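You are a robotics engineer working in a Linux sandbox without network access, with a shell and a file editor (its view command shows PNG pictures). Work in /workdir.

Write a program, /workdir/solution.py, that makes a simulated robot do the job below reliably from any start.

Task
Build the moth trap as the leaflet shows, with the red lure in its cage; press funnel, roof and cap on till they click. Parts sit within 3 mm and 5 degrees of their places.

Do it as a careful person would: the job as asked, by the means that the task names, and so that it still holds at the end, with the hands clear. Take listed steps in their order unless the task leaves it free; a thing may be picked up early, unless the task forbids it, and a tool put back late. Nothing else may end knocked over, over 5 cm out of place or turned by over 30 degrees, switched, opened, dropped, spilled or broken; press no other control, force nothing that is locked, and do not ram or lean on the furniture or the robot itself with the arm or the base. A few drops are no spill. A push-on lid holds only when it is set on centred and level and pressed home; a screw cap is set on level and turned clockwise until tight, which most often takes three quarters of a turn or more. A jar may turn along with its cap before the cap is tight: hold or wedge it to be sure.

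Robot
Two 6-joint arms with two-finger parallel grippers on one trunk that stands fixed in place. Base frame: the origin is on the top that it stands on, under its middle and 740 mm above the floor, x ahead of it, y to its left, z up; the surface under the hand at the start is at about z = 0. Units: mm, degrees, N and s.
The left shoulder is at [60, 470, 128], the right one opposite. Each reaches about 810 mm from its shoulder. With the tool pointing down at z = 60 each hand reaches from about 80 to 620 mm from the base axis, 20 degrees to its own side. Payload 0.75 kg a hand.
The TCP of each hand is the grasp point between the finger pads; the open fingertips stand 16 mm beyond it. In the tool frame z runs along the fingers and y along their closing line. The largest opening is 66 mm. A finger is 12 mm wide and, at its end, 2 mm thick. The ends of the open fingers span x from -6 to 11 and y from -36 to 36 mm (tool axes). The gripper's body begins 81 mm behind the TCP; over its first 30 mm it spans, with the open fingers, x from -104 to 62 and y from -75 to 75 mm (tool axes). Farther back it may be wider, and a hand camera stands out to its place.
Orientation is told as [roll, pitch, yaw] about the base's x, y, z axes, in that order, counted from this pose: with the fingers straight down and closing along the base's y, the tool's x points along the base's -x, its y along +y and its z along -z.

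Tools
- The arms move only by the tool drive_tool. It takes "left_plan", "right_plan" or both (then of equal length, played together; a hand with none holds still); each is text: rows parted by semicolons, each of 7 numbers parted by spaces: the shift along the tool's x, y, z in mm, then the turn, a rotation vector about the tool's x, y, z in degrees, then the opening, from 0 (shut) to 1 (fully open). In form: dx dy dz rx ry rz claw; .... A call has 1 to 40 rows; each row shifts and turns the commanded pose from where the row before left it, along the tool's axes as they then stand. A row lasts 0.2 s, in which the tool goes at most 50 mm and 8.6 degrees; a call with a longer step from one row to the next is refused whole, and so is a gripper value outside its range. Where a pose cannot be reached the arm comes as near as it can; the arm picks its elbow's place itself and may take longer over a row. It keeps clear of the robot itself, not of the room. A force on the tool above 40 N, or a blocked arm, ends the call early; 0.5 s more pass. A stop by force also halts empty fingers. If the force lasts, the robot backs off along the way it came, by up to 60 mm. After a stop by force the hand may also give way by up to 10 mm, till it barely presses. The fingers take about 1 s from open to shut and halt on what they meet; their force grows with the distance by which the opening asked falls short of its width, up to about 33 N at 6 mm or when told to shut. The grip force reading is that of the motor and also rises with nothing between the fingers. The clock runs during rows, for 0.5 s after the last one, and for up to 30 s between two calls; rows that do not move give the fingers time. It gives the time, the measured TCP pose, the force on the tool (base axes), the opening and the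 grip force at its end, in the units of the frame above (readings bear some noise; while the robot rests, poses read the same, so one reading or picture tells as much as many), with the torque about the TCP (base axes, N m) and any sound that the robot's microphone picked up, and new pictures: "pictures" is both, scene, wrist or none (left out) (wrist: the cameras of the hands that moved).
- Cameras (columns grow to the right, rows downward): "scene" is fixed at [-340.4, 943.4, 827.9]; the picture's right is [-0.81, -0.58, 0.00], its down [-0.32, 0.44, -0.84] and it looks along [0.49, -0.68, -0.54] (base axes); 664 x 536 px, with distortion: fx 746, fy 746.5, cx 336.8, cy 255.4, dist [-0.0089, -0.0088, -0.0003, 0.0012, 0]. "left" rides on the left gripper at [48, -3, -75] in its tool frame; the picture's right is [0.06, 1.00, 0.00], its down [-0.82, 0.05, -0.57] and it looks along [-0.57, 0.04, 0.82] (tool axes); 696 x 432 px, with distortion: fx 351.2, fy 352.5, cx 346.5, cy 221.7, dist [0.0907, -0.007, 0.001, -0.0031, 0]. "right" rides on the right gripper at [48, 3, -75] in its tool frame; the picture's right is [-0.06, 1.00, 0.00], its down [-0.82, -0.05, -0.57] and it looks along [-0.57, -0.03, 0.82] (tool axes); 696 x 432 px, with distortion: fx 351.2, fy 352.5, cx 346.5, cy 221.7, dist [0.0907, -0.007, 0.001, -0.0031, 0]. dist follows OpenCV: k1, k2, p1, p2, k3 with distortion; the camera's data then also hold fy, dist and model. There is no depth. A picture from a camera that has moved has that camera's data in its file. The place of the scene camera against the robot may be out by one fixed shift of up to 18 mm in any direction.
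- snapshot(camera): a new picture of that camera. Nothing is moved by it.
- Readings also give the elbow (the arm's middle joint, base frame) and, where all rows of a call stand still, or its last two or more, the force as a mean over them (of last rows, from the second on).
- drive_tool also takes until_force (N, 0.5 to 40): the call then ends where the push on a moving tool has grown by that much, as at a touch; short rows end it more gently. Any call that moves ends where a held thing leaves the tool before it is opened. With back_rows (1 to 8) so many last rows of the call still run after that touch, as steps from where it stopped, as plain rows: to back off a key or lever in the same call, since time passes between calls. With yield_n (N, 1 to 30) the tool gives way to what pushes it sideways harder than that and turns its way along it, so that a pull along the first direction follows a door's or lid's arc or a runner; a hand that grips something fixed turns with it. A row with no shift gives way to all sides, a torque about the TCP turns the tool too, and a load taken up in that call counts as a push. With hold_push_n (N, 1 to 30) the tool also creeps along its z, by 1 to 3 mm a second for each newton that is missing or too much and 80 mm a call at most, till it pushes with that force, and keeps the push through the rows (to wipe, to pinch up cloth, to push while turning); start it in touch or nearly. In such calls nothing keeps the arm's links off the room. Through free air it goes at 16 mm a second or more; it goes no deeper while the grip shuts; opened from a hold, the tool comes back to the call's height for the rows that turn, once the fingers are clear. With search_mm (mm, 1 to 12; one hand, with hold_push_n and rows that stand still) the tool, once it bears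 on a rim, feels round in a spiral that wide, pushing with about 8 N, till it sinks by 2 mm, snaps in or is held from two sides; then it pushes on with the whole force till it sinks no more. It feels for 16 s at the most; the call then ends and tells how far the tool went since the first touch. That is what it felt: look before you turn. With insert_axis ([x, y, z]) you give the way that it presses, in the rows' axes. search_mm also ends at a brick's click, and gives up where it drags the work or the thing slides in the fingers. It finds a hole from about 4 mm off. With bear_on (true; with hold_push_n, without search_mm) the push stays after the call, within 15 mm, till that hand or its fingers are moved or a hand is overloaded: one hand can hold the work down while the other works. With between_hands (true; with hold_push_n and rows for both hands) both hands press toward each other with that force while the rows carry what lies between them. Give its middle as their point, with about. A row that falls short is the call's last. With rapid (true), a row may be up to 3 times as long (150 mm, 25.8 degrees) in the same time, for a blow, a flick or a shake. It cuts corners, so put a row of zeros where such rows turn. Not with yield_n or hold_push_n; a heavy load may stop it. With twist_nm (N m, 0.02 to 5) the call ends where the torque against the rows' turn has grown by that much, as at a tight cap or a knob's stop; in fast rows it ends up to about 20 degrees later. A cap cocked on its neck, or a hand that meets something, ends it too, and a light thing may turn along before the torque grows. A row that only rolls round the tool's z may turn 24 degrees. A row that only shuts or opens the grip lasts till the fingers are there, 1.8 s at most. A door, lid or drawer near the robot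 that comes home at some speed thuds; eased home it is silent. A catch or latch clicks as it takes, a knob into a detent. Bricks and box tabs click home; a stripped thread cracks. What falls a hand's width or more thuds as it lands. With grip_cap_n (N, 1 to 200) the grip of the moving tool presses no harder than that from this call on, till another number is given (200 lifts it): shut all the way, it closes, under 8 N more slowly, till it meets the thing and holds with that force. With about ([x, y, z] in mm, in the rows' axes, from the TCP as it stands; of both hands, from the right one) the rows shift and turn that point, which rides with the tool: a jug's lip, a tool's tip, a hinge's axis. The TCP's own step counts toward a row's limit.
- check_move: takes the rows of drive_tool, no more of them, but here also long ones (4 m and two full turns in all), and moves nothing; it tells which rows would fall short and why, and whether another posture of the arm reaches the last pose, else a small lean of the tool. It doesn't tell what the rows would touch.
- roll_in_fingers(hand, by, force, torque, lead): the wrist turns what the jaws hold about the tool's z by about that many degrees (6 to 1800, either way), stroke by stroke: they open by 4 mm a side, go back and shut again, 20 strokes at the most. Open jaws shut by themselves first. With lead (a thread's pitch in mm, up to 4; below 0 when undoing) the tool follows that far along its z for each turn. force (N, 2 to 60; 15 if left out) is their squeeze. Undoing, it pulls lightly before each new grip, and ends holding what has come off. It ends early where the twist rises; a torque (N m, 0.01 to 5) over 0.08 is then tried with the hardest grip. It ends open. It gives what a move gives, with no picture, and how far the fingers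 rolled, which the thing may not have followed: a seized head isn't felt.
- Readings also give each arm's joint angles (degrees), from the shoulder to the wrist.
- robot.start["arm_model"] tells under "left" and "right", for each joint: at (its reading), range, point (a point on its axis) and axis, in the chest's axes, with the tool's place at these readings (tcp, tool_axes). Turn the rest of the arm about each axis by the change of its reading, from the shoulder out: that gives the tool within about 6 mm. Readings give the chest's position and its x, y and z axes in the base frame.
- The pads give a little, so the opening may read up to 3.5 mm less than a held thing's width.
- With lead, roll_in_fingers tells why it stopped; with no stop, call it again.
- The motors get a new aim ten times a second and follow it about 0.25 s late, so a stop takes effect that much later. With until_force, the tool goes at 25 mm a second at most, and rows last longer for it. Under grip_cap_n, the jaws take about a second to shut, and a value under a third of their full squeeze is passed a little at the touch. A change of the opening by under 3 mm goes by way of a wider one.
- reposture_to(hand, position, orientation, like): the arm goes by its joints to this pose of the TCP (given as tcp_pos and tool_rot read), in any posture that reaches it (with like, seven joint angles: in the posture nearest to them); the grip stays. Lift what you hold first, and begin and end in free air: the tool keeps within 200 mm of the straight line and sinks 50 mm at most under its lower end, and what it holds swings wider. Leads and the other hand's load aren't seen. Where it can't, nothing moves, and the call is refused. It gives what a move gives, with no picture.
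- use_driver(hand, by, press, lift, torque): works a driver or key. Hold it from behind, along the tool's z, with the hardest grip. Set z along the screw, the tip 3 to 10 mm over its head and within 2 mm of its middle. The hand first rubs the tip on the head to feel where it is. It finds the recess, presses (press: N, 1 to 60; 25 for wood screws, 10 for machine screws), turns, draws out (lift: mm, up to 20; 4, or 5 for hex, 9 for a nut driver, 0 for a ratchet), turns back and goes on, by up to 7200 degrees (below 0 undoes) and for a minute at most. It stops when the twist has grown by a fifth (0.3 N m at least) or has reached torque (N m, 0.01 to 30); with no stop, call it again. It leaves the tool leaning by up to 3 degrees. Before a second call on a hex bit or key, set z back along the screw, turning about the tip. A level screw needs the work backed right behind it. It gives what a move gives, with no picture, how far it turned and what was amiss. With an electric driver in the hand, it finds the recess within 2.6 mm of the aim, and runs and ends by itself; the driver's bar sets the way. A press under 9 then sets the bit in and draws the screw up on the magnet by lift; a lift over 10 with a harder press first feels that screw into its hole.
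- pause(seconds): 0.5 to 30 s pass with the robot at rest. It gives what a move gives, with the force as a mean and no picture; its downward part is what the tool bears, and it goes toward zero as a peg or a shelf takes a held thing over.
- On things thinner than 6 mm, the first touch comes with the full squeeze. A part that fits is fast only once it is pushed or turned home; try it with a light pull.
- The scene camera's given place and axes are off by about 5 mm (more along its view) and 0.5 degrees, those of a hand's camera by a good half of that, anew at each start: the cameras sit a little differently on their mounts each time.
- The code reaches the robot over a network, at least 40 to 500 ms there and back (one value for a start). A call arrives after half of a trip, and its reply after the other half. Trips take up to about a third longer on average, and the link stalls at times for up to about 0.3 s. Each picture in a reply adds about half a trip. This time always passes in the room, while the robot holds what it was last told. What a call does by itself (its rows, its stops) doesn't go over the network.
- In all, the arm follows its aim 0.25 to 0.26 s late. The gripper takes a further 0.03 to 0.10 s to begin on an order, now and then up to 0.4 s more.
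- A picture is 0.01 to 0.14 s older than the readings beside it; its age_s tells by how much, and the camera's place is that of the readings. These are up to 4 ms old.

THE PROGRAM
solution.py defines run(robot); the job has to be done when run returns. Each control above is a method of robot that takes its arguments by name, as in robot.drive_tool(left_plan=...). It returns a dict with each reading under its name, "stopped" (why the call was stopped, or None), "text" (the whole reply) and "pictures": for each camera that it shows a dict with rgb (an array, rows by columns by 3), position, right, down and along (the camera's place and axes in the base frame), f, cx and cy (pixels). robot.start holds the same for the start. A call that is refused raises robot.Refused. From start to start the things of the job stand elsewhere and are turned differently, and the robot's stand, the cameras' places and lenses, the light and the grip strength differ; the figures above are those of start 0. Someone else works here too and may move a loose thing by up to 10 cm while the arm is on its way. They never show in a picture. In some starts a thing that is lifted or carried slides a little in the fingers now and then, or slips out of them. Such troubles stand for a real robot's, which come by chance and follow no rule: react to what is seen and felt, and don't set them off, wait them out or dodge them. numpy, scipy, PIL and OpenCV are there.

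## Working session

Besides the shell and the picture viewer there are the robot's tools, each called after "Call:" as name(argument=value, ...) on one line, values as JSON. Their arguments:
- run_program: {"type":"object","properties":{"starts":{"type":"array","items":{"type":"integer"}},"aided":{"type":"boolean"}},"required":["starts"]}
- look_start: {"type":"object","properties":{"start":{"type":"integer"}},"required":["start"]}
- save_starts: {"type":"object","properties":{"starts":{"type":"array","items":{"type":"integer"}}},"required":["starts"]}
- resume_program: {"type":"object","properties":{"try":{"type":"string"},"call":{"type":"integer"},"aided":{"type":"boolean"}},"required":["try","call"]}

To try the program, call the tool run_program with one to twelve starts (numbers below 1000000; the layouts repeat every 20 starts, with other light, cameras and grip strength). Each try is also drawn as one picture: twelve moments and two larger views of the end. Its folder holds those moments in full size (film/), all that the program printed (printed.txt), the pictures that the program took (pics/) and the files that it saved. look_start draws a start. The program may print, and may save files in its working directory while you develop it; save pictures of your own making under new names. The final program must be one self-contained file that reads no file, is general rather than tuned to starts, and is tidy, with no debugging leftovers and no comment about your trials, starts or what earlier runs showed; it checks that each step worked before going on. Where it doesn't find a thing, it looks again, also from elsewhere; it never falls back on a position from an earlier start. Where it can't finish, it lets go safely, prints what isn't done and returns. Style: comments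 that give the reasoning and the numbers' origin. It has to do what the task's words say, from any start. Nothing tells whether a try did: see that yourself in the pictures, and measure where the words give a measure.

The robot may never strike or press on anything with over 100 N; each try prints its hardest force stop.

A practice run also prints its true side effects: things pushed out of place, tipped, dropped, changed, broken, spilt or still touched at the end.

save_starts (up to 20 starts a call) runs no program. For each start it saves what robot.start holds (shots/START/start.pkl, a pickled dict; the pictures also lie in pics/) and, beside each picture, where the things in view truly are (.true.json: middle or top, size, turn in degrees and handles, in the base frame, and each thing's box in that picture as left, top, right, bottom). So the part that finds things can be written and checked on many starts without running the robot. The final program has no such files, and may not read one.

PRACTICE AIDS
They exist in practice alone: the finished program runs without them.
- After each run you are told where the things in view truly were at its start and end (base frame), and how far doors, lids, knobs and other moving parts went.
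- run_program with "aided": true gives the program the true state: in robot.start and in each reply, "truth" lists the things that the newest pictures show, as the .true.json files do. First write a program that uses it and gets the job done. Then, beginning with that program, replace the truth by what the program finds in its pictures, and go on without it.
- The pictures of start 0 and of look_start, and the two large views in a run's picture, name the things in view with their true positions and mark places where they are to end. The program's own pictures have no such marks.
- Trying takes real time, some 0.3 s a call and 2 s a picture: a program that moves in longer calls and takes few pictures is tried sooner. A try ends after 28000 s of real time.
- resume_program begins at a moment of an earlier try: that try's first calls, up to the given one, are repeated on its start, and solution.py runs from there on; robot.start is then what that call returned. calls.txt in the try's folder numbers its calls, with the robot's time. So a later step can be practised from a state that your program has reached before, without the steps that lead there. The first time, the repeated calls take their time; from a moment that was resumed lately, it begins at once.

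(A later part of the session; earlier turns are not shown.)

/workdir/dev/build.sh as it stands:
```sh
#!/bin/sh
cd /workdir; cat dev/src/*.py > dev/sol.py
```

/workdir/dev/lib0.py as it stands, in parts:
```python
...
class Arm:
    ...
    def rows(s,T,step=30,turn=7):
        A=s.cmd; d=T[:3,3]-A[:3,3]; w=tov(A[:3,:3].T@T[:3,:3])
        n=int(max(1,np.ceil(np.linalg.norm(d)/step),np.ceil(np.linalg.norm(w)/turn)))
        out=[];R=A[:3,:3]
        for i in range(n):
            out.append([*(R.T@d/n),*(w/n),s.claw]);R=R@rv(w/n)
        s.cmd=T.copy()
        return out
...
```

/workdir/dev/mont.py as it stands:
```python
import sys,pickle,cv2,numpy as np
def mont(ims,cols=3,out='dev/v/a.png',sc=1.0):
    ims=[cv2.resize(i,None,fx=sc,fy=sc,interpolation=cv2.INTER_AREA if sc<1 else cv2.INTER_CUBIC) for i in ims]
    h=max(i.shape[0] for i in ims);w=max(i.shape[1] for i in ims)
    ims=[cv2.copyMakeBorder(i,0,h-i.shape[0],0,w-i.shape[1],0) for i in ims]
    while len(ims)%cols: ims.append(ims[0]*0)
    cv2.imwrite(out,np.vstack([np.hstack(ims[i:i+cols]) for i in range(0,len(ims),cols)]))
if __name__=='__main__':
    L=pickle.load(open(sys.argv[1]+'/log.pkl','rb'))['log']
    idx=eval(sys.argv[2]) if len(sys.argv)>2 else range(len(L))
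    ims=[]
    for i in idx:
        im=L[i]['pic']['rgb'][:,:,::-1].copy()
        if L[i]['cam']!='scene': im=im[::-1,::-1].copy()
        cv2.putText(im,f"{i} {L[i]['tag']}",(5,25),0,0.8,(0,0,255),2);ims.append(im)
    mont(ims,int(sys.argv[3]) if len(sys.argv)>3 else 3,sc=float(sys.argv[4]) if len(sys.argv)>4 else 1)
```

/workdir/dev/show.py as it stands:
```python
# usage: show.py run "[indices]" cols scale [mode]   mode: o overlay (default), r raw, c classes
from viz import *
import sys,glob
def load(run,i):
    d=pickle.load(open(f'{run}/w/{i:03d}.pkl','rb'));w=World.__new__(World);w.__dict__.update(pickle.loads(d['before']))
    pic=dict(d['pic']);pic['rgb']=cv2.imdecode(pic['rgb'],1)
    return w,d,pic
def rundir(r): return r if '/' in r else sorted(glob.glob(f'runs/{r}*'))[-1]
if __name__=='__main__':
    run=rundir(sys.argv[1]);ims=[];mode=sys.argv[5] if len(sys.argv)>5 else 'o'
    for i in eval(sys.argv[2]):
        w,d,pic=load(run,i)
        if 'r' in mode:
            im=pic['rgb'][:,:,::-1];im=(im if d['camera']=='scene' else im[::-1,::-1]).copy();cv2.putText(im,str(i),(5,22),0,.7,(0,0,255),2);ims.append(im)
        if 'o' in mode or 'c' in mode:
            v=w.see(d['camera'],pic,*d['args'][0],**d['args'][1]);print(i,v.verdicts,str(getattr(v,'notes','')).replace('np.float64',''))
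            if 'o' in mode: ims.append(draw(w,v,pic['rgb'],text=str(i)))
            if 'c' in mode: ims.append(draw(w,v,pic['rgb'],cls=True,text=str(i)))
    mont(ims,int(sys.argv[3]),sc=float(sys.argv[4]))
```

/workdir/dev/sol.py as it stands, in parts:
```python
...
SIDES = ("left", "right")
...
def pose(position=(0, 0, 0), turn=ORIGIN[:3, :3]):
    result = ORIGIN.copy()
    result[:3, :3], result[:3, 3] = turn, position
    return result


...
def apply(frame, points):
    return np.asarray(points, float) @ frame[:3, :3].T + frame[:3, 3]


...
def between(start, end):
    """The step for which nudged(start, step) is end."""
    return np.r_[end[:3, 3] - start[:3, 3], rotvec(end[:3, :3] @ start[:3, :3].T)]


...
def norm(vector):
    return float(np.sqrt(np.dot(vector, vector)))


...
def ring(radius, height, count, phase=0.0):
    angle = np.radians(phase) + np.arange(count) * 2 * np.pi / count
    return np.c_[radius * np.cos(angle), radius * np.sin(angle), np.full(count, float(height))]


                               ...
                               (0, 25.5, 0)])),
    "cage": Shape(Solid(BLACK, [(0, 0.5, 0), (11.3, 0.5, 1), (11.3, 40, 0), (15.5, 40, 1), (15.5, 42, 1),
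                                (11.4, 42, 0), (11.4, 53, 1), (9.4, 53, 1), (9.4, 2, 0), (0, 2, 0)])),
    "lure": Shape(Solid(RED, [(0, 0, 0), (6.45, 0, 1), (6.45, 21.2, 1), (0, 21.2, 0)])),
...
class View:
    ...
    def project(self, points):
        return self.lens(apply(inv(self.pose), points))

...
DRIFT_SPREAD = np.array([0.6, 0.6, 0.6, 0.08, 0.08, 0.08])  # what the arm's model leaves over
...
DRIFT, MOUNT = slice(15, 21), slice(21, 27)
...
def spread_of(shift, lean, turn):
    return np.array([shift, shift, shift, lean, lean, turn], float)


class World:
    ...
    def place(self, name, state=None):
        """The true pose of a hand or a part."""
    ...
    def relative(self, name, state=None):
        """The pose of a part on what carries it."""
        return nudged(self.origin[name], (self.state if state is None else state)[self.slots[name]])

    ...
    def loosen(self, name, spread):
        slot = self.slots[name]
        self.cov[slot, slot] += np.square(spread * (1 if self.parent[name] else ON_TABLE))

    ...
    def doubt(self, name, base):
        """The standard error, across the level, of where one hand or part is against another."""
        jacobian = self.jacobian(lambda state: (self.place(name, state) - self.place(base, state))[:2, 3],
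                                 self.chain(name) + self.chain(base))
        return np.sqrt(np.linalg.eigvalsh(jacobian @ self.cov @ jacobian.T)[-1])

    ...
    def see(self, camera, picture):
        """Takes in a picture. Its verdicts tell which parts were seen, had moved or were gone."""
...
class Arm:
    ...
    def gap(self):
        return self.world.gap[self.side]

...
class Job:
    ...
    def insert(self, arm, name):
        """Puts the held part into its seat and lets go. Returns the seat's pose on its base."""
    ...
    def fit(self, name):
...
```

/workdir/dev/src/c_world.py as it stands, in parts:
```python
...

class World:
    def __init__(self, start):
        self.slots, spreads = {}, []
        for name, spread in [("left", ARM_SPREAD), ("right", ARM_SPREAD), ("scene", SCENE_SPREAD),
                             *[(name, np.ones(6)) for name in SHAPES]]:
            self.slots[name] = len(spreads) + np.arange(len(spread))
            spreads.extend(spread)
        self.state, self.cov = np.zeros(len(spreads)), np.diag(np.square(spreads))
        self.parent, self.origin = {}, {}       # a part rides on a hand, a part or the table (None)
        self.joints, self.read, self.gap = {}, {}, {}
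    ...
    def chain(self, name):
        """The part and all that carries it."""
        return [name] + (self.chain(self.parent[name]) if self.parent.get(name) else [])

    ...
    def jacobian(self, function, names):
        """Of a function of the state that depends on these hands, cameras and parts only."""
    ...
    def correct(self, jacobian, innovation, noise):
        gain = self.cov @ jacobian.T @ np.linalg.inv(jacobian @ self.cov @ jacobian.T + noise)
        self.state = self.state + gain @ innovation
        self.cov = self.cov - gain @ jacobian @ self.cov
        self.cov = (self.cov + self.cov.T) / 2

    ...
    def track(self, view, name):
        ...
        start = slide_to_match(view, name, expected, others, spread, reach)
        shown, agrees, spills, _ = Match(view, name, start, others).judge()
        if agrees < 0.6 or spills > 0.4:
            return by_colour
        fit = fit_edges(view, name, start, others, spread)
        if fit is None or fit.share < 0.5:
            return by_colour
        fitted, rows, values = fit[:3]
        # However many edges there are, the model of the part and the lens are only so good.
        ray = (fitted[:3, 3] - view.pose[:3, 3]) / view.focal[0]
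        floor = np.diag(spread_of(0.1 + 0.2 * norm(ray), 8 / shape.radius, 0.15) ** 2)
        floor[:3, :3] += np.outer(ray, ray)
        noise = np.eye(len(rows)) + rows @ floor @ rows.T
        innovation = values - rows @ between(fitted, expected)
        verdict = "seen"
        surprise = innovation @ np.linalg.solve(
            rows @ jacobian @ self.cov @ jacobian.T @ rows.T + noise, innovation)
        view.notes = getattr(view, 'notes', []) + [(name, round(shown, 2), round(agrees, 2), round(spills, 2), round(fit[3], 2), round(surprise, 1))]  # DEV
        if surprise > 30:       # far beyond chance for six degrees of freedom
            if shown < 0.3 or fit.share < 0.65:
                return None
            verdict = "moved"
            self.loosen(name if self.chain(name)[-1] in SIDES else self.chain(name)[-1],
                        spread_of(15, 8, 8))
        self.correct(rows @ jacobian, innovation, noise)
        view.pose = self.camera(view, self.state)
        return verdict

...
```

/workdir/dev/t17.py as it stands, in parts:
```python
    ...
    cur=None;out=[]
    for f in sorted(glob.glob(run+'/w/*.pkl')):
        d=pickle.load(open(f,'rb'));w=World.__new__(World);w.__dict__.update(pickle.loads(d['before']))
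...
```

```bash
cd /workdir; export OMP_NUM_THREADS=1; cat dev/zoom.py; cat dev/viz.py; python dev/zoom.py 020_start7 "[(39,'cage'),(40,'cage'),(41,'cage'),(42,'cage'),(44,'cage'),(45,'cage'),(52,'cage'),(54,'cage')]" 4 260 oc
```

```text
# zoom.py run "[(idx,part),..]" cols size mode(o/r/c)
from show import *
run=rundir(sys.argv[1]);ims=[];S=int(sys.argv[4]);mode=sys.argv[5]
for i,n in eval(sys.argv[2]):
    w,d,pic=load(run,i);v=w.see(d['camera'],pic,*d['args'][0],**d['args'][1])
    p=w.place(n);P=v.project(apply(p,SHAPES[n].hull));P=P[P[:,0]>-9000]
    c=(P.min(0)+P.max(0))/2;h=max(np.ptp(P,axis=0).max()*.62,30);sc=S/(2*h)
    print(i,n,v.verdicts.get(n),np.array(Match(v,n,p,w.places(n)).judge()),str([x for x in getattr(v,'notes',[]) if x[0]==n]).replace('np.float64',''))
    M=np.array([[sc,0,S/2-sc*c[0]],[0,sc,S*.4-sc*c[1]]]);sz=(S,int(S*.8))
    for m in mode:
        im=cv2.warpAffine(PAL[v.colours] if m=='c' else (255*(pic['rgb'][:,:,::-1]/255.)**.75).astype(np.uint8),M,sz,flags=cv2.INTER_NEAREST if m=='c' else cv2.INTER_CUBIC)
        if m!='r':
            k=cv2.warpAffine(np.isfinite(v.clutter).astype(np.uint8),M,sz)>0;im[k]=(im[k]*.8+[0,25,45]).astype(np.uint8)
            for nn,pp in w.places().items():
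                e=visible_edges(v,nn,pp,w.places(nn))
                if e is not None:
                    for u in v.project(apply(pp,e[0])): cv2.circle(im,tuple(np.round((M@[*u,1])*16).astype(int)),16,(255,0,255) if v.verdicts.get(nn)=='seen' else (0,0,255),-1,cv2.LINE_AA,4)
        if v.camera!='scene': im=im[::-1,::-1].copy()
        cv2.putText(im,str(i),(5,22),0,.7,(0,0,255),2);ims.append(im)
mont(ims,int(sys.argv[3]))
from sol import *
from mont import mont
import pickle
np.set_printoptions(precision=2,suppress=True,linewidth=170)
PAL=np.array([[160,90,40],[255,255,255],[0,220,255],[0,200,0],[0,0,255],[0,0,0],[200,0,200]],np.uint8)
def draw(w,v,rgb,sc=1,cls=False,text=''):
    im=(PAL[v.colours] if cls else rgb[:,:,::-1]).copy()
    m=np.isfinite(v.clutter);im[m]=(im[m]*.7+np.array([0,40,70])).astype(np.uint8)
    im=cv2.resize(im,None,fx=sc,fy=sc,interpolation=cv2.INTER_CUBIC)
    for n,p in w.places().items():
        e=visible_edges(v,n,p,w.places(n))
        if e is None: continue
        col={'seen':(255,0,255),'moved':(255,255,0)}.get(v.verdicts.get(n),(0,0,255))
        for u in v.project(apply(p,e[0])): cv2.circle(im,tuple(np.round(((u+.5)*sc-.5)*16).astype(int)),14,col,-1,cv2.LINE_AA,4)
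    if v.camera!='scene': im=im[::-1,::-1].copy()
    cv2.putText(im,text,(5,22),0,.7,(0,0,255),2)
    return im
def tname(t): return t['name'].split()[-1]
39 cage seen [0.76 0.97 0.   0.  ] [('cage', (0.74), (1.0), (0.01), (0.9), (12.9))]
40 cage seen [0.91 0.98 0.   0.22] [('cage', (0.91), (0.96), (0.0), (0.76), (0.3))]
41 cage moved [0.76 0.98 0.01 0.22] [('cage', (0.77), (0.98), (0.0), (0.86), (73.3))]
42 cage there [0.79 0.96 0.02 0.22] []
44 cage seen [0.27 0.84 0.01 0.1 ] [('cage', (0.25), (0.95), (0.05), (0.67), (20.0))]
45 cage seen [0.55 0.94 0.01 0.19] [('cage', (0.55), (0.94), (0.01), (0.78), (1.4))]
52 cage moved [0.9  0.97 0.   0.2 ] [('cage', (0.9), (0.95), (0.03), (0.78), (40.1))]
54 cage moved [0.78 0.98 0.03 0.24] [('cage', (0.76), (0.98), (0.0), (0.87), (41.7))]
```

View /workdir/dev/v/a.png

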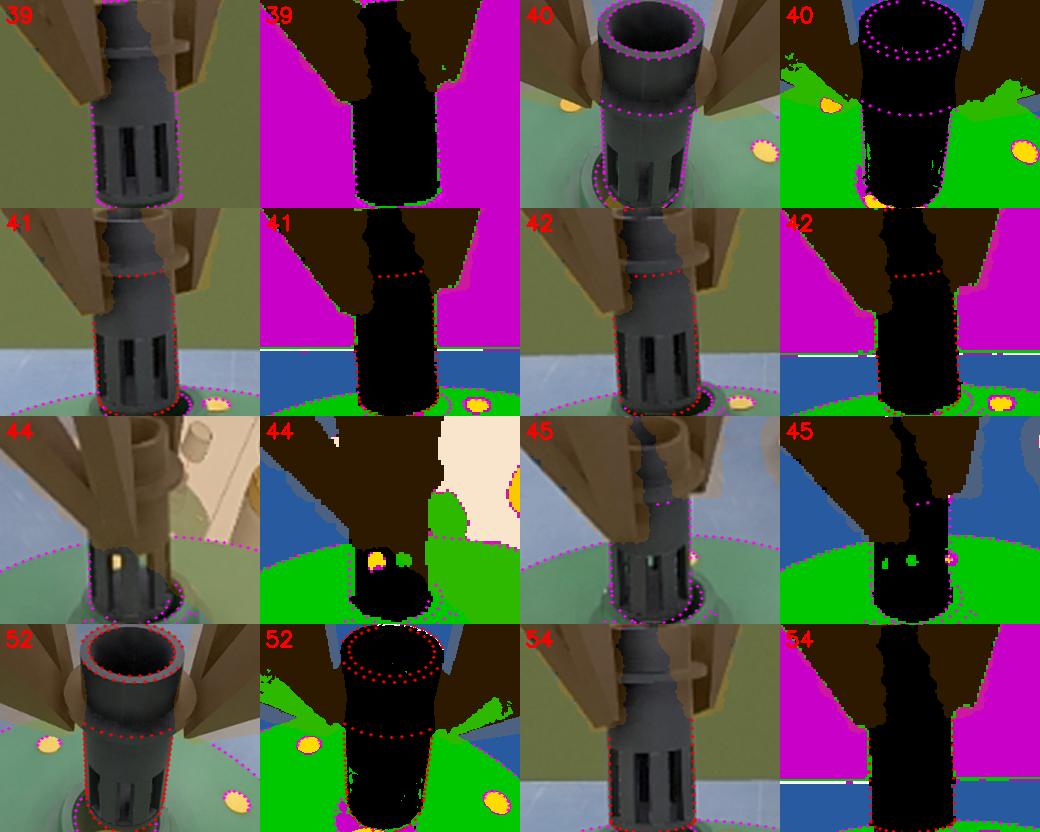

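```bash
cd /workdir; export OMP_NUM_THREADS=1; sed -i 's/h=max(np.ptp(P,axis=0).max()\*.62,30)/h=max(np.ptp(P,axis=0).max()*.8,30)/' dev/zoom.py; python dev/zoom.py 020_start7 "[(39,'cage'),(41,'cage'),(54,'cage')]" 2 480 or
```

```text
39 cage seen [0.76 0.97 0.   0.  ] [('cage', (0.74), (1.0), (0.01), (0.9), (12.9))]
41 cage moved [0.76 0.98 0.01 0.22] [('cage', (0.77), (0.98), (0.0), (0.86), (73.3))]
54 cage moved [0.78 0.98 0.03 0.24] [('cage', (0.76), (0.98), (0.0), (0.87), (41.7))]
```

View /workdir/dev/v/a.png

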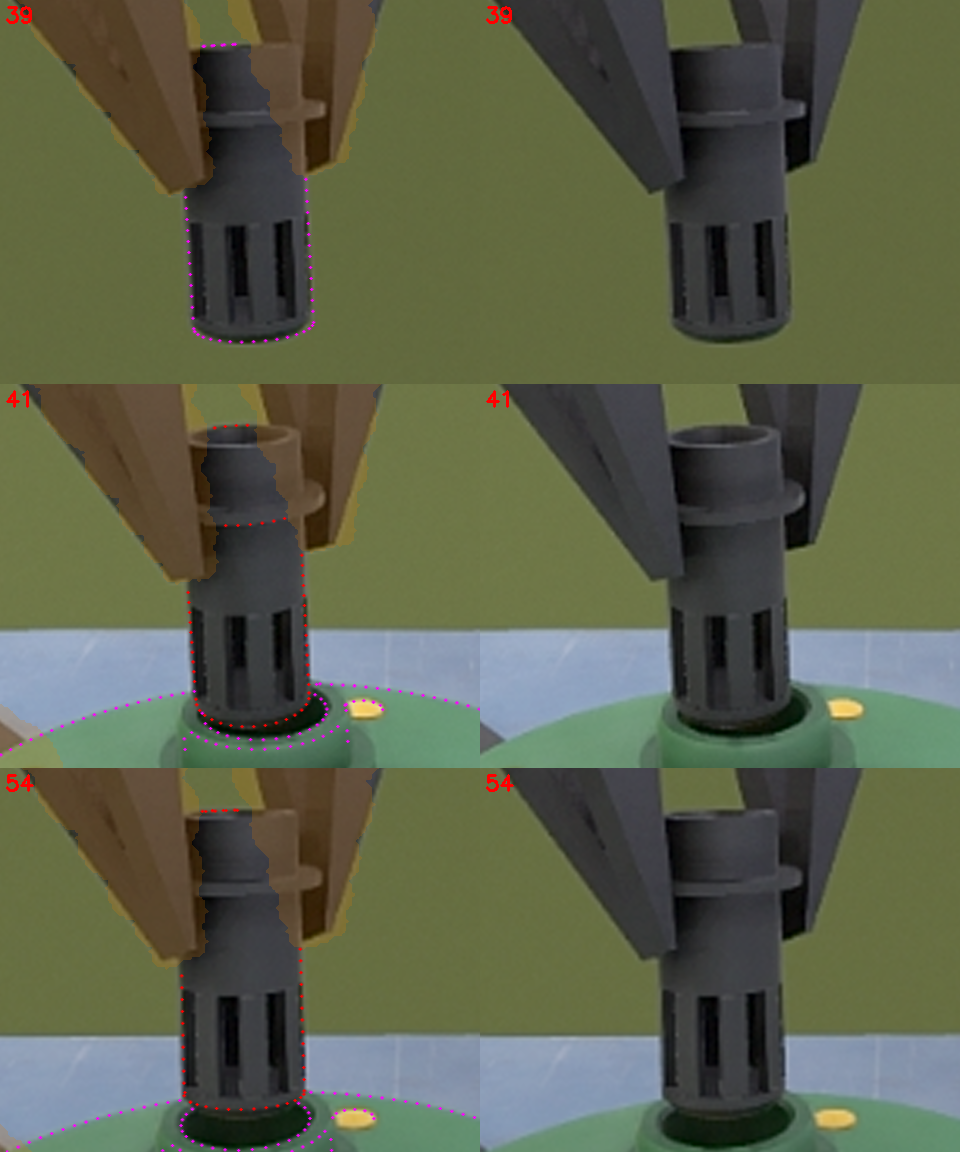

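```bash
cd /workdir; export OMP_NUM_THREADS=1; for s in 1 3 5 8 9; do echo $s; awk '/STEP cage/{f=1} /STEP lure/{f=0} f' runs/020_start$s/log.txt | grep -E 'roof.*cage|doubt|did not|Trouble' | cut -c1-100 | head -24; done
```

```text
1
  #48 c144 t315 left roof:s(-4,-0,0) cage:s(-3,-0,0)
  #51 c150 t338 right roof:s(-3,-0,0) cage:m(-3,3,-1)
  #52 c152 t345 right roof:s(-4,-0,0) cage:s(-4,-1,1)
   doubt 0.5 [  17.8   -0.5   41.4 -106.6 -121.7   22.2]
  #54 c156 t350 right roof:s(-3,-0,0) cage:s(-3,-2,2)
  #55 c158 t355 right roof:s(-3,-0,0) cap:s(-4,1,-0) cage:s(-2,-1,3)
   doubt 0.59 [  17.2   -1.1   40.8 -105.  -121.4   21.2]
  #56 c170 t372 left roof:s(-4,0,0) cage:s(-4,0,2)
  #57 c171 t372 right roof:s(-4,0,0) cap:s(-4,1,-0) cage:s(-4,-1,1)
3
  #47 c143 t286 left roof:s(1,-1,0) cap:s(0,-4,-0) cage:s(1,-2,1) lure:s(-0,-5,-0)
  #49 c147 t297 right roof:s(1,-1,0) cage:m(1,2,-1)
  #51 c151 t304 right roof:s(1,-1,0) cage:s(1,0,-0)
   doubt 0.92 [  21.5    2.5   42.   -58.7 -147.5   16. ]
  #52 c153 t307 left roof:s(1,-1,0) cap:s(0,-4,-0) cage:m(1,-1,0) lure:s(-0,-5,-0)
  #53 c154 t307 right roof:s(1,-1,0) cage:m(2,1,-1)
  #54 c156 t315 right roof:s(1,-1,0) cage:s(0,-1,1)
   doubt 0.52 [  19.     1.2   42.   -52.8 -149.8   13.3]
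  #55 c170 t332 left roof:s(1,-1,0) cap:s(0,-4,-0) cage:s(1,-0,1) lure:s(-0,-5,-0)
  #56 c171 t332 right roof:s(1,-1,0) cage:s(1,-1,0)
5
  #55 c159 t342 right roof:s(4,3,0) cage:s(4,4,1)
  #56 c161 t349 left roof:s(4,3,0) cage:s(3,3,1)
   doubt 0.32 [  15.3   -1.6   41.5  112.6 -122.1  -22.3]
  #57 c163 t351 right roof:s(4,3,0) cage:s(4,4,0)
  #58 c164 t351 left roof:s(4,3,0) cage:s(4,4,1)
   doubt 0.28 [  15.3   -1.6   41.7  109.9 -124.   -22.1]
  #59 c179 t373 right roof:s(4,2,0) cage:s(3,3,0)
  #60 c180 t373 left roof:s(4,3,0) cage:s(3,3,0)
8
  #52 c144 t342 right roof:s(-5,1,0) cage:s(-4,2,-0)
  #53 c147 t355 left roof:s(-4,1,0) cage:m(-4,-1,0) lure:s(-3,-1,-0)
  #54 c150 t368 left roof:s(-5,1,0) cage:m(-7,-2,-1)
  #55 c152 t373 left roof:s(-5,1,0) cage:s(-5,1,1)
  #56 c154 t380 left roof:s(-5,1,0) cage:s(-5,1,2)
   doubt 0.46 [  17.     0.9   40.5   87.8 -131.5  -18.1]
  #57 c158 t385 right roof:s(-4,1,0) cage:m(-4,2,1) lure:s(-3,-1,-0)
  #58 c159 t385 left roof:s(-4,1,0) cage:m(-7,-1,-1)
  #59 c161 t390 left roof:s(-4,1,0) cage:s(-6,-0,-0)
  #60 c163 t397 left roof:s(-4,1,0) cage:m(-5,4,3)
  #61 c165 t404 left roof:s(-5,1,0) cage:m(-10,2,7)
   doubt 3.03 [  12.7    4.5   36.4   92.3 -135.4  -19.9]
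The cage did not go in; trying again.
Trouble: the cage can't be brought to its seat as it is held.
  #62 c168 t408 right roof:s(-4,1,0) cage:s(-5,1,1)
  #69 c193 t458 right roof:s(-4,1,0) cage:s(-4,1,0) lure:s(-2,-1,-0)
  #70 c196 t470 left roof:s(-4,1,0) cage:s(-4,0,2) lure:s(-2,-1,-0)
   doubt 0.31 [  16.6   -3.3   43.1   98.9 -133.   -22.4]
  #71 c201 t476 right roof:s(-4,1,0) cage:s(-5,1,0) lure:s(-2,-1,-0)
  #72 c202 t476 left roof:s(-4,1,0) cage:s(-5,1,1) lure:s(-2,-1,-0)
   doubt 0.26 [  16.4   -3.7   43.2   95.8 -135.2  -22.8]
  #73 c215 t494 right roof:s(-4,1,0) cage:s(-4,1,1) lure:s(-2,-1,-0)
9
  #108 c271 t722 right roof:s(3,1,0) cage:m(4,4,-1)
  #109 c273 t730 left roof:s(3,1,0) cap:s(3,0,-0) cage:m(3,1,1)
  #111 c277 t745 left roof:s(3,1,0) cage:s(2,1,0)
  #112 c279 t752 left roof:s(3,1,0) cage:m(0,-1,0)
   doubt 1.17 [  23.9    2.    36.9   73.7 -128.8  -20.1]
  #113 c281 t755 right roof:s(2,1,0) cage:t(1,-1,-0)
  #114 c282 t755 left roof:s(3,1,0) cage:s(-1,-2,-1)
  #115 c284 t766 left roof:s(3,1,0) cap:s(3,0,-0) cage:m(1,1,2)
  #117 c288 t781 left roof:s(3,1,0) cage:s(2,2,2)
  #118 c290 t788 left roof:s(3,1,0) cage:m(4,2,0)
   doubt 1.18 [  20.1    0.1   38.7   62.  -136.4  -14.9]
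  #119 c292 t791 right roof:m(4,2,0) cage:s(4,2,-1)
  #120 c293 t791 left roof:s(4,1,0) cage:m(7,6,5)
  #121 c295 t802 left roof:s(3,1,0) cap:s(3,0,-0) cage:m(5,-1,-0)
  #122 c297 t811 left roof:s(3,1,0) cage:s(3,0,1)
   doubt 0.46 [  19.6   -1.2   38.4   46.8 -144.   -12.7]
The cage did not go in; trying again.
  #123 c300 t816 right roof:s(2,0,0) cage:s(3,4,-1)
  #125 c303 t825 left roof:s(3,1,0) cap:s(3,0,-0) cage:m(2,2,1)
  #127 c307 t840 left roof:s(3,1,0) cage:s(0,4,3)
   doubt 0.66 [  19.    -0.3   36.6   40.1 -142.8  -19.6]
  #129 c311 t851 right roof:m(4,3,0) cage:m(4,3,0)
  #130 c312 t851 left roof:s(4,2,0) cage:s(3,2,1)
   doubt 0.34 [  19.9   -0.4   39.1   59.  -137.5  -16.2]
```

```bash
cd /workdir; export OMP_NUM_THREADS=1; python dev/zoom.py 020_start9 "[(107,'cage'),(108,'cage'),(109,'cage'),(112,'cage'),(118,'cage'),(120,'cage')]" 4 330 or
```

```text
107 cage seen [0.92 0.99 0.01 0.84] [('cage', (0.93), (0.99), (0.02), (0.96), (4.5))]
108 cage moved [0.92 0.99 0.02 0.17] [('cage', (0.92), (0.97), (0.01), (0.88), (31.1))]
109 cage moved [0.39 0.91 0.   0.8 ] [('cage', (0.38), (0.95), (0.02), (1.0), (31.8))]
112 cage moved [0.74 0.99 0.05 0.  ] [('cage', (0.74), (0.97), (0.07), (0.76), (64.5))]
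118 cage moved [0.74 0.97 0.02 0.03] [('cage', (0.77), (0.99), (0.05), (0.76), (50.9))]
120 cage moved [0.83 0.9  0.   0.03] [('cage', (0.85), (0.93), (0.02), (0.74), (82.0))]
```

View /workdir/dev/v/a.png

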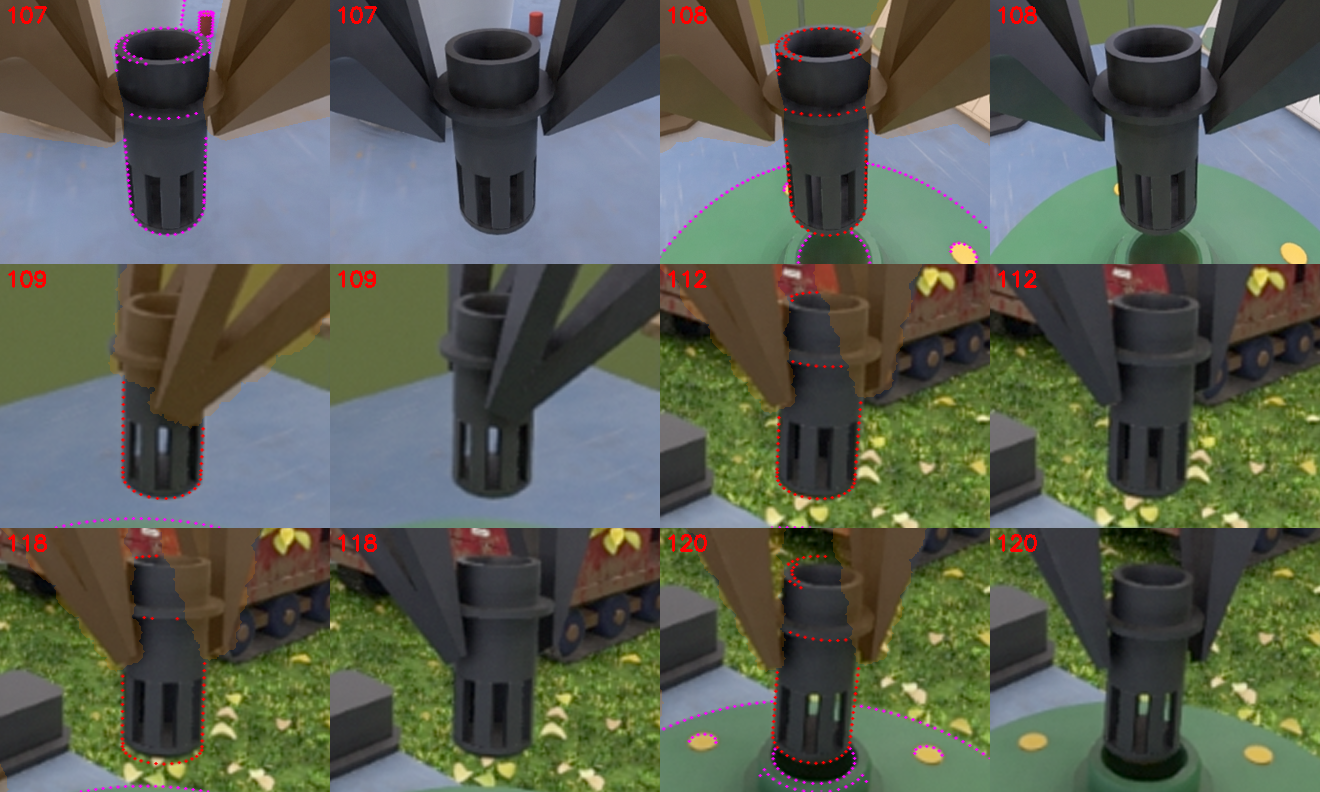

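```bash
cd /workdir; export OMP_NUM_THREADS=1; cat dev/show.py | head -20; python - <<'EOF'
import sys;sys.path.insert(0,'dev')
from show import *
ims=[]
for r,i in (('020_start9',109),('020_start7',39),('020_start7',54),('020_start9',107)):
    w,d,pic=load(rundir(r),i);v=w.see(d['camera'],pic)
    c=v.project(apply(w.place('cage'),[0,0,4]));h=0.75*np.ptp(v.project(apply(w.place('cage'),ring(11.3,0,30)))[:,0]);S=600;sc=S/2/h
    M=np.array([[-sc,0,S/2+sc*c[0]],[0,-sc,S*.3+sc*c[1]]])
    im=cv2.warpAffine((255*np.clip(pic['rgb'][:,:,::-1]/160.,0,1)**.8).astype(np.uint8),M,(S,int(S*.7)),flags=cv2.INTER_CUBIC);ims.append(im)
mont(ims,2)
EOF
```

```text
# usage: show.py run "[indices]" cols scale [mode]   mode: o overlay (default), r raw, c classes
from viz import *
import sys,glob
def load(run,i):
    d=pickle.load(open(f'{run}/w/{i:03d}.pkl','rb'));w=World.__new__(World);w.__dict__.update(pickle.loads(d['before']))
    pic=dict(d['pic']);pic['rgb']=cv2.imdecode(pic['rgb'],1)
    return w,d,pic
def rundir(r): return r if '/' in r else sorted(glob.glob(f'runs/{r}*'))[-1]
if __name__=='__main__':
    run=rundir(sys.argv[1]);ims=[];mode=sys.argv[5] if len(sys.argv)>5 else 'o'
    for i in eval(sys.argv[2]):
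        w,d,pic=load(run,i)
        if 'r' in mode:
            im=pic['rgb'][:,:,::-1];im=(im if d['camera']=='scene' else im[::-1,::-1]).copy();cv2.putText(im,str(i),(5,22),0,.7,(0,0,255),2);ims.append(im)
        if 'o' in mode or 'c' in mode:
            v=w.see(d['camera'],pic,*d['args'][0],**d['args'][1]);print(i,v.verdicts,str(getattr(v,'notes','')).replace('np.float64',''))
            if 'o' in mode: ims.append(draw(w,v,pic['rgb'],text=str(i)))
            if 'c' in mode: ims.append(draw(w,v,pic['rgb'],cls=True,text=str(i)))
    mont(ims,int(sys.argv[3]),sc=float(sys.argv[4]))
```

View /workdir/dev/v/a.png

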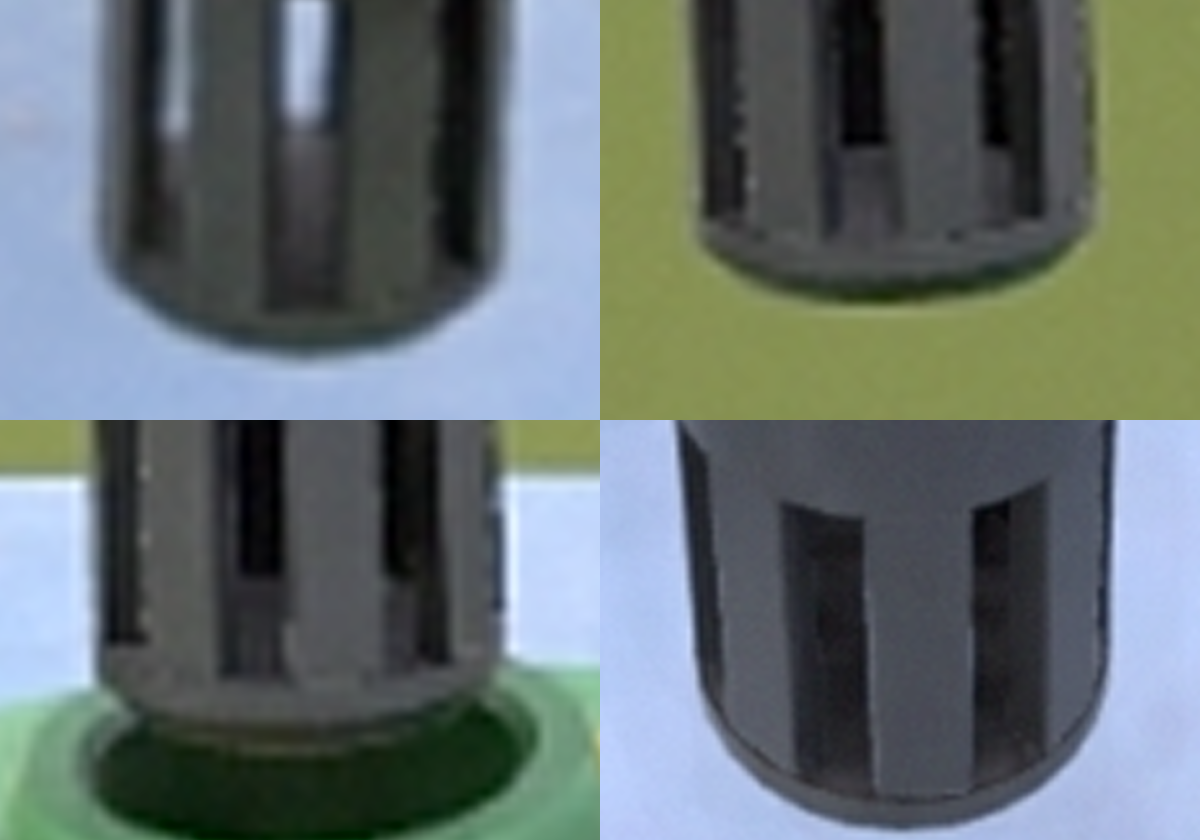

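```bash
cd /workdir; export OMP_NUM_THREADS=1; cat > dev/replay.py <<'EOF'
# replay of the held phases of recorded runs with the present code (loosening approximated)
from show import *
import sol,os
def phases(run,part):
    n=len(glob.glob(run+'/w/*.pkl'));cur=[];out=[]
    for i in range(n):
        d=pickle.load(open(f'{run}/w/{i:03d}.pkl','rb'));b=pickle.loads(d['before'])
        if b['parent'].get(part) in SIDES: cur.append(i)
        elif cur: out.append(cur);cur=[]
    return out+([cur] if cur else [])
def sync(w,b):
    for s in SIDES:
        read=b.read[s];way=norm(between(w.read[s],read)*[1,1,1,4,4,4])
        keep,slot=np.exp(-(way+6)/200),w.slots[s][DRIFT]
        w.state[slot]*=keep;w.cov[slot]*=keep;w.cov[:,slot]*=keep;w.cov[slot,slot]+=(1-keep**2)*DRIFT_SPREAD**2
        w.read[s],w.gap[s],w.joints[s]=read,b.gap[s],b.joints[s]
def replay(run,idx,part,verbose=False):
    w=None;res=[]
    for i in idx:
        b,d,pic=load(run,i)
        if w is None: w=b;side=w.parent[part]
        else:
            way=norm(between(w.read[side],b.read[side])[:3]);sync(w,b)
            if d['camera']==side:
                k=1.5 if way>60 else .6;w.loosen(part,spread_of(k,k,k))
                if part!='pot': w.loosen('pot',spread_of(k,k,k))
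        v=w.see(d['camera'],pic);nt=[x for x in getattr(v,'notes',[]) if x[0]==part]
        rel=w.relative(part);res.append((i,d['camera']==side,v.verdicts.get(part),nt[0][-1] if nt else None,rel[:3,3].copy(),rel[:3,2].copy()))
        if verbose: print(i,'own' if d['camera']==side else 'oth',v.verdicts.get(part),nt and nt[0][1:],rel[:3,3],rel[:3,2]*57.3,round(w.doubt(part,side),2))
    return res
def summary(runs,part):
    S={True:[],False:[]};J=[];none=0
    for run in runs:
        for idx in phases(run,part):
            r=replay(run,idx[:14],part)
            for x in r:
                if x[3] is not None: S[x[1]].append(x[3])
                else: none+=1
            P=np.array([x[4] for x in r]);J+=list(np.linalg.norm(P[2:]-np.median(P,0),axis=1))
    q=lambda a:np.percentile(a,[50,80,95,100]).round(1) if len(a) else ''
    print(part,'own',len(S[True]),q(S[True]),'other',len(S[False]),q(S[False]),'none',none,'scatter',q(J),flush=True)
if __name__=='__main__':
    if len(sys.argv)>3:
        run=rundir(sys.argv[1])
        for idx in phases(run,sys.argv[2]): print('--');replay(run,idx[:int(sys.argv[3])],sys.argv[2],True)
    else:
        for p in sys.argv[2].split(','): summary(sorted(glob.glob(f'runs/{sys.argv[1]}*')),p)
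EOF
time python dev/replay.py 020 cage
python - <<'EOF'
p='/workdir/dev/src/a_base.py';s=open(p).read()
s=s.replace('''[(0, 0.5, 0), (11.3, 0.5, 1), (11.3, 40, 0), (15.5, 40, 1), (15.5, 42, 1),
                                (11.4, 42, 0),''','''[(0, 0, 0), (9.4, 0, 1), (11.4, 2, 1), (11.4, 40, 0), (15.5, 40, 1),
                                (15.5, 42, 1), (11.4, 42, 0),''')
open(p,'w').write(s)
EOF
sh dev/build.sh; python dev/replay.py 020 cage
```

```text
cage own 24 [ 4.  29.7 45.5 47.8] other 35 [25.6 43.2 62.3 77.2] none 10 scatter [2.2 3.9 4.9 5.7]
cage own 25 [ 1.2  5.  16.8 24.2] other 36 [10.7 20.6 27.8 36.7] none 8 scatter [0.2 0.3 2.6 3.4]
real	0m34.111s
user	0m33.358s
sys	0m0.641s
```

```bash
cd /workdir; export OMP_NUM_THREADS=1; python dev/replay.py 020_start9 cage 14 | cut -c1-150 | sed 's/np.float64//g'; python dev/zoom.py 020_start9 "[(107,'cage'),(109,'cage')]" 2 640 o
```

```text
--
107 own seen ((0.92), (0.99), (0.03), (0.96), (0.5)) [20.07  0.   38.31] [-28.22   0.27 -49.87] 0.41
108 own seen ((0.9), (0.96), (0.0), (0.89), (3.0)) [20.04 -0.09 39.81] [-29.34   0.43 -49.22] 0.44
109 oth seen ((0.4), (0.91), (0.01), (1.0), (8.5)) [20.18 -0.1  39.27] [-28.78   0.53 -49.55] 0.37
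110 oth None [] [20.17 -0.09 39.28] [-28.78   0.53 -49.55] 0.37
111 oth seen ((0.74), (0.99), (0.01), (0.95), (19.7)) [20.24 -0.16 39.16] [-29.42   1.47 -49.15] 0.3
112 oth seen ((0.75), (0.98), (0.04), (0.82), (20.6)) [20.29 -0.1  39.12] [-29.7    0.81 -48.99] 0.3
113 own seen ((0.92), (0.97), (0.0), (0.84), (2.6)) [19.96 -0.13 39.68] [-29.32   0.64 -49.23] 0.41
114 oth seen ((0.77), (0.96), (0.05), (0.72), (12.4)) [20.1  -0.1  39.25] [-29.02   0.34 -49.41] 0.3
115 oth seen ((0.4), (0.97), (0.02), (1.0), (4.2)) [20.09 -0.11 39.2 ] [-28.71   0.48 -49.59] 0.36
116 oth seen ((0.54), (0.95), (0.4), (0.72), (1.8)) [20.09 -0.1  39.2 ] [-28.64   0.58 -49.63] 0.36
117 oth seen ((0.77), (0.97), (0.01), (0.94), (22.6)) [20.16 -0.12 39.16] [-29.18   0.98 -49.3 ] 0.3
118 oth seen ((0.77), (0.99), (0.03), (0.78), (21.4)) [20.18 -0.08 39.15] [-29.37   0.56 -49.2 ] 0.3
119 own seen ((0.76), (0.93), (0.0), (0.76), (17.0)) [19.79 -0.07 39.35] [-27.6    0.45 -50.21] 0.42
120 oth seen ((0.86), (0.92), (0.0), (0.8), (24.8)) [19.96 -0.07 39.11] [-28.58   0.3  -49.66] 0.37
107 cage seen [0.92 0.98 0.   0.86] [('cage', (0.92), (0.99), (0.03), (0.96), (0.5))]
109 cage seen [0.42 0.83 0.   0.77] [('cage', (0.38), (0.95), (0.02), (1.0), (19.5))]
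```

View /workdir/dev/v/a.png

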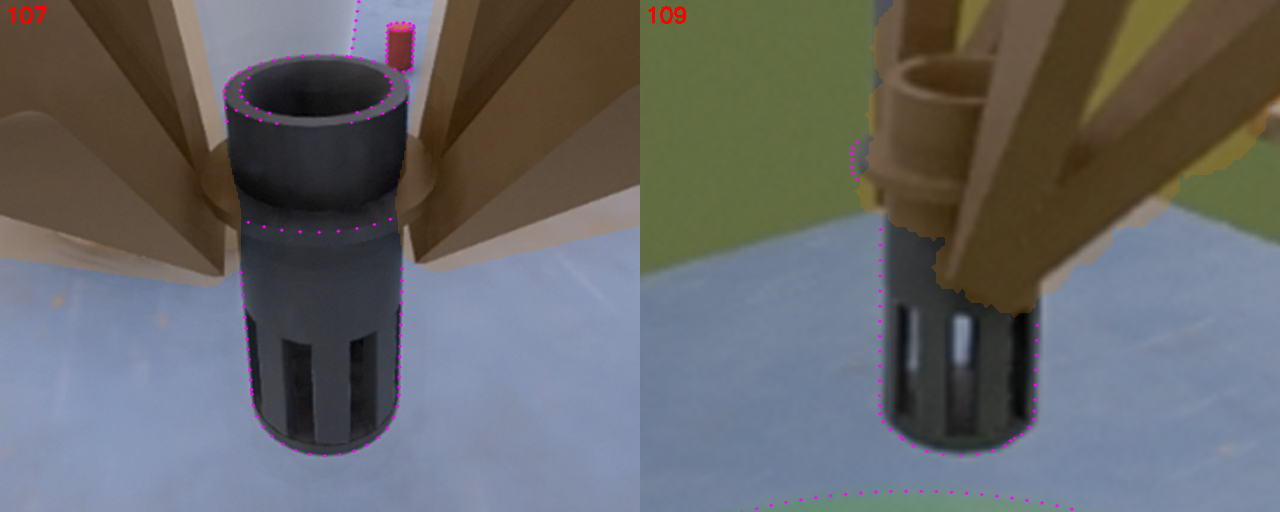

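```bash
cd /workdir; export OMP_NUM_THREADS=1; (python dev/replay.py 020 funnel,roof > /tmp/a.txt &  python dev/replay.py 020 lure,cap,pot > /tmp/b.txt; wait; cat /tmp/a.txt /tmp/b.txt)
python - <<'EOF'
p='/workdir/dev/src/c_world.py';s=open(p).read()
a=s.index("        # However many edges there are");b=s.index("        self.correct(rows @ jacobian, innovation, noise)")
s=s[:a]+'''        noise = np.eye(len(rows)) + rows @ least_error(view, shape, fitted) @ rows.T
        innovation = values - rows @ between(fitted, expected)

        def surprise():
            return innovation @ np.linalg.solve(
                rows @ jacobian @ self.cov @ jacobian.T @ rows.T + noise, innovation)

        verdict = "seen"
        view.notes = getattr(view, 'notes', []) + [(name, round(shown, 2), round(agrees, 2), round(spills, 2), round(fit[3], 2), round(surprise(), 1))]  # DEV
        if surprise() > 30:     # far beyond chance for six degrees of freedom
            if shown < 0.3 or fit.share < 0.65:
                return None
            verdict = "moved"
            # No more is forgotten than it takes to explain the picture.
            for size in (1, 2, 4, 8, 15):
                if surprise() > 10:
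                    self.loosen(name if self.chain(name)[-1] in SIDES else self.chain(name)[-1],
                                spread_of(size, size, size))
'''+s[b:]
s=s.replace('''class World:
''','''def least_error(view, shape, place):
    """Covariance of a fitted pose however many edges there are: model and lens are only so good.

    Distance and lean toward the camera show only in the size and the ellipses of the outline.
    """
    middle = place[:3, :3] @ shape.middle
    sight = place[:3, 3] + middle - view.pose[:3, 3]
    pixel = norm(sight) / view.focal[0]
    share = (0.15 + 0.3 * pixel) / shape.radius     # the outline's error against its size
    nod = share * np.cross(sight, place[:3, 2]) / norm(sight)
    modes = np.array([[*sight * max(share / 3, 1 / view.focal[0]), 0, 0, 0],
                      [*np.cross(middle, nod), *np.degrees(nod)]])
    return modes.T @ modes + np.diag(spread_of(0.1 + 0.2 * pixel, 8 / shape.radius, 0.15) ** 2)


class World:
''')
open(p,'w').write(s)
EOF
sh dev/build.sh; (python dev/replay.py 020 funnel,roof,cage > /tmp/a.txt &  python dev/replay.py 020 lure,cap,pot > /tmp/b.txt; wait; cat /tmp/a.txt /tmp/b.txt)
```

```text
funnel own 27 [ 0.4  1.7 30.1 50.4] other 42 [  2.    4.    6.6 332.3] none 0 scatter [0.1 0.2 0.4 3.3]
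roof own 19 [ 0.8  3.1 11.  17.9] other 31 [  1.9   4.8  38.  305.1] none 1 scatter [0.1 1.  1.6 2.3]
lure own 20 [ 1.8  4.9  8.7 17.6] other 12 [ 7.1 10.4 18.6 20.5] none 2 scatter [0.4 0.9 1.3 1.3]
cap own 19 [1.  2.  6.8 9.9] other 12 [  4.1  14.6 120.  146.4] none 3 scatter [ 0.2  0.4 10.6 11.2]
pot own 3 [ 69.5  89.2  99.  102.3] other 1 [8.6 8.6 8.6 8.6] none 10 scatter [0.  1.  3.7 4.7]
funnel own 27 [ 0.4  1.6 29.8 50.7] other 42 [  1.6   3.1   6.5 180.4] none 0 scatter [0.1 0.2 0.5 2.8]
roof own 20 [ 0.8  5.6 17.1 17.7] other 31 [  1.8   4.8  48.2 226.8] none 0 scatter [0.1 1.3 1.7 1.8]
cage own 25 [ 1.1  3.7  8.3 15.9] other 35 [ 6.6  9.6 13.3 23. ] none 9 scatter [0.2 0.3 0.6 1.4]
lure own 20 [ 1.6  4.   8.4 14.3] other 12 [ 3.4  5.5  9.9 11.1] none 2 scatter [0.4 0.8 1.  1. ]
cap own 19 [0.9 1.8 4.8 8.6] other 12 [ 2.8 13.  69.8 88.5] none 3 scatter [0.2 0.4 9.3 9.8]
pot own 3 [  9.2  65.2  93.2 102.5] other 3 [ 9.1 36.9 50.9 55.5] none 8 scatter [0.5 1.8 4.2 5.4]
```

```bash
cd /workdir; awk '/STEP funnel/{f=1} /STEP roof/{f=0} f' runs/020_start9/log.txt | cut -c1-140 | head -60
```

```text
STEP funnel
   plan funnel (0.1, 'left', 20, 0, 66.0)
  #21 c49 t134 left funnel:s(1,1,-0) roof:s(2,-0,-0) cap:s(2,-0,-0)
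   settle 0 [ 0.2 -0.5  2.8  0.  -0.5 -0.2] 1.4
  #22 c51 t137 left funnel:s(2,1,-0) roof:s(2,0,-0) cap:s(2,-0,-0)
   settle 0 [-1.1  0.5  0.8  0.1 -0.2 -0.3] 2.3
  #23 c53 t140 left funnel:s(2,1,-0) roof:s(2,-0,-0) cap:s(2,-0,-0)
   settle 0 [-0.1  0.2  0.5 -0.1 -0.1  0.5] 2.5
   grip True [ 0.1 -0.2 -0.5  0.1  0.1 -0.5] 2.5
  #24 c57 t147 left funnel:s(2,2,-0)
  #25 c59 t154 left funnel:s(1,0,2) roof:s(2,0,-0)
  #26 c61 t161 right pot:t(-5,69,-0) funnel:s(2,0,2)
  #27 c64 t172 right funnel:s(2,1,2) roof:s(3,1,-0) cap:s(3,0,-0)
  #28 c66 t179 right funnel:s(2,1,1) cap:s(3,0,-0) lure:g(2,0,-0)
  #29 c68 t186 right funnel:s(2,1,2)
   doubt 1.66 [  22.1   57.    58.8  -62.8 -148.7   10.4]
   again [-0.   1.2  0.1  0.3 -0.3 -1.1]
  #30 c70 t189 left funnel:s(2,1,2) roof:s(3,0,-0)
  #31 c71 t189 right funnel:s(2,1,1)
  #32 c73 t196 right funnel:s(2,0,2)
  #33 c76 t208 right funnel:s(2,1,1) roof:s(3,0,-0) cap:s(3,0,-0)
  #34 c78 t216 right funnel:s(2,-0,2) cap:s(3,0,-0) lure:g(2,0,-0)
  #35 c80 t223 right funnel:s(2,-0,1)
   doubt 2.24 [  22.2   56.9   58.7  -62.8 -148.6   10.4]
   again [ 0.3 -0.1 -0.1 -0.  -0.  -0. ]
  #36 c82 t226 left funnel:s(3,1,2)
  #37 c83 t226 right funnel:s(3,1,2)
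  #38 c85 t232 right funnel:s(2,0,2)
  #39 c88 t243 right funnel:s(2,1,1) roof:s(3,0,-0) cap:s(3,0,-0)
  #40 c90 t250 right funnel:s(2,-0,2) cap:s(3,0,-0) lure:g(2,0,-0)
  #41 c92 t257 right funnel:s(2,0,1)
   doubt 2.69 [  22.3   56.8   58.8  -62.9 -148.5   10.4]
   again [ 0.   0.   0.  -0.1 -0.1 -0.1]
  #42 c94 t260 left funnel:s(2,1,1) roof:s(3,0,-0)
  #43 c95 t260 right funnel:s(2,1,1)
  #44 c97 t266 right funnel:s(2,1,2)
  #45 c100 t278 right funnel:s(2,0,2) roof:s(3,0,-0) cap:s(3,0,-0)
  #46 c102 t286 right funnel:s(2,0,2) cap:s(3,0,-0) lure:g(2,0,-0)
  #47 c104 t294 right funnel:s(2,0,1)
   doubt 3.08 [  22.3   56.7   58.8  -63.  -148.6   10.4]
   again [ 0.1 -0.1 -0.   0.   0.  -0. ]
Trouble: the funnel could not be lined up with its seat.
  #48 c106 t297 left funnel:s(2,1,0)
  #49 c109 t310 left funnel:s(2,1,1) roof:s(3,0,-0) cap:s(3,0,-0)
   settle 0 [-0.1 -0.3 -0.5  0.4 -0.  -0.1] 1.2
   put 3 [-0.1  1.   0.6  0.3  0.3  0.2] 10.7
  #50 c116 t322 left funnel:s(2,1,-0) roof:s(3,0,-0) cap:s(3,0,-0) lure:m(2,-0,-0)
STEP funnel
   plan funnel (0.1, 'left', 20, 0, 66.0)
  #51 c118 t345 left funnel:s(3,1,-0)
   settle 0 [ 0.1  0.3 -0.5  0.4 -0.5 -0.2] 1.9
  #52 c120 t347 left funnel:s(3,2,-0)
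   settle 0 [-0.2  0.8 -0.1  0.2 -0.1  0.1] 1.5
  #53 c122 t350 left funnel:s(3,2,-0)
   settle 0 [ 0.4  0.2  0.1  0.1 -0.   0.2] 1.5
   grip True [-0.4 -0.2 -0.1 -0.1  0.  -0.2] 1.5
  #54 c126 t356 left funnel:s(3,2,0)
  #55 c128 t362 left funnel:s(2,2,2) cap:s(3,0,-0)
  #56 c130 t368 right pot:t(-4,69,-0) funnel:s(2,1,1)
  #57 c132 t378 right funnel:s(2,0,2)
```

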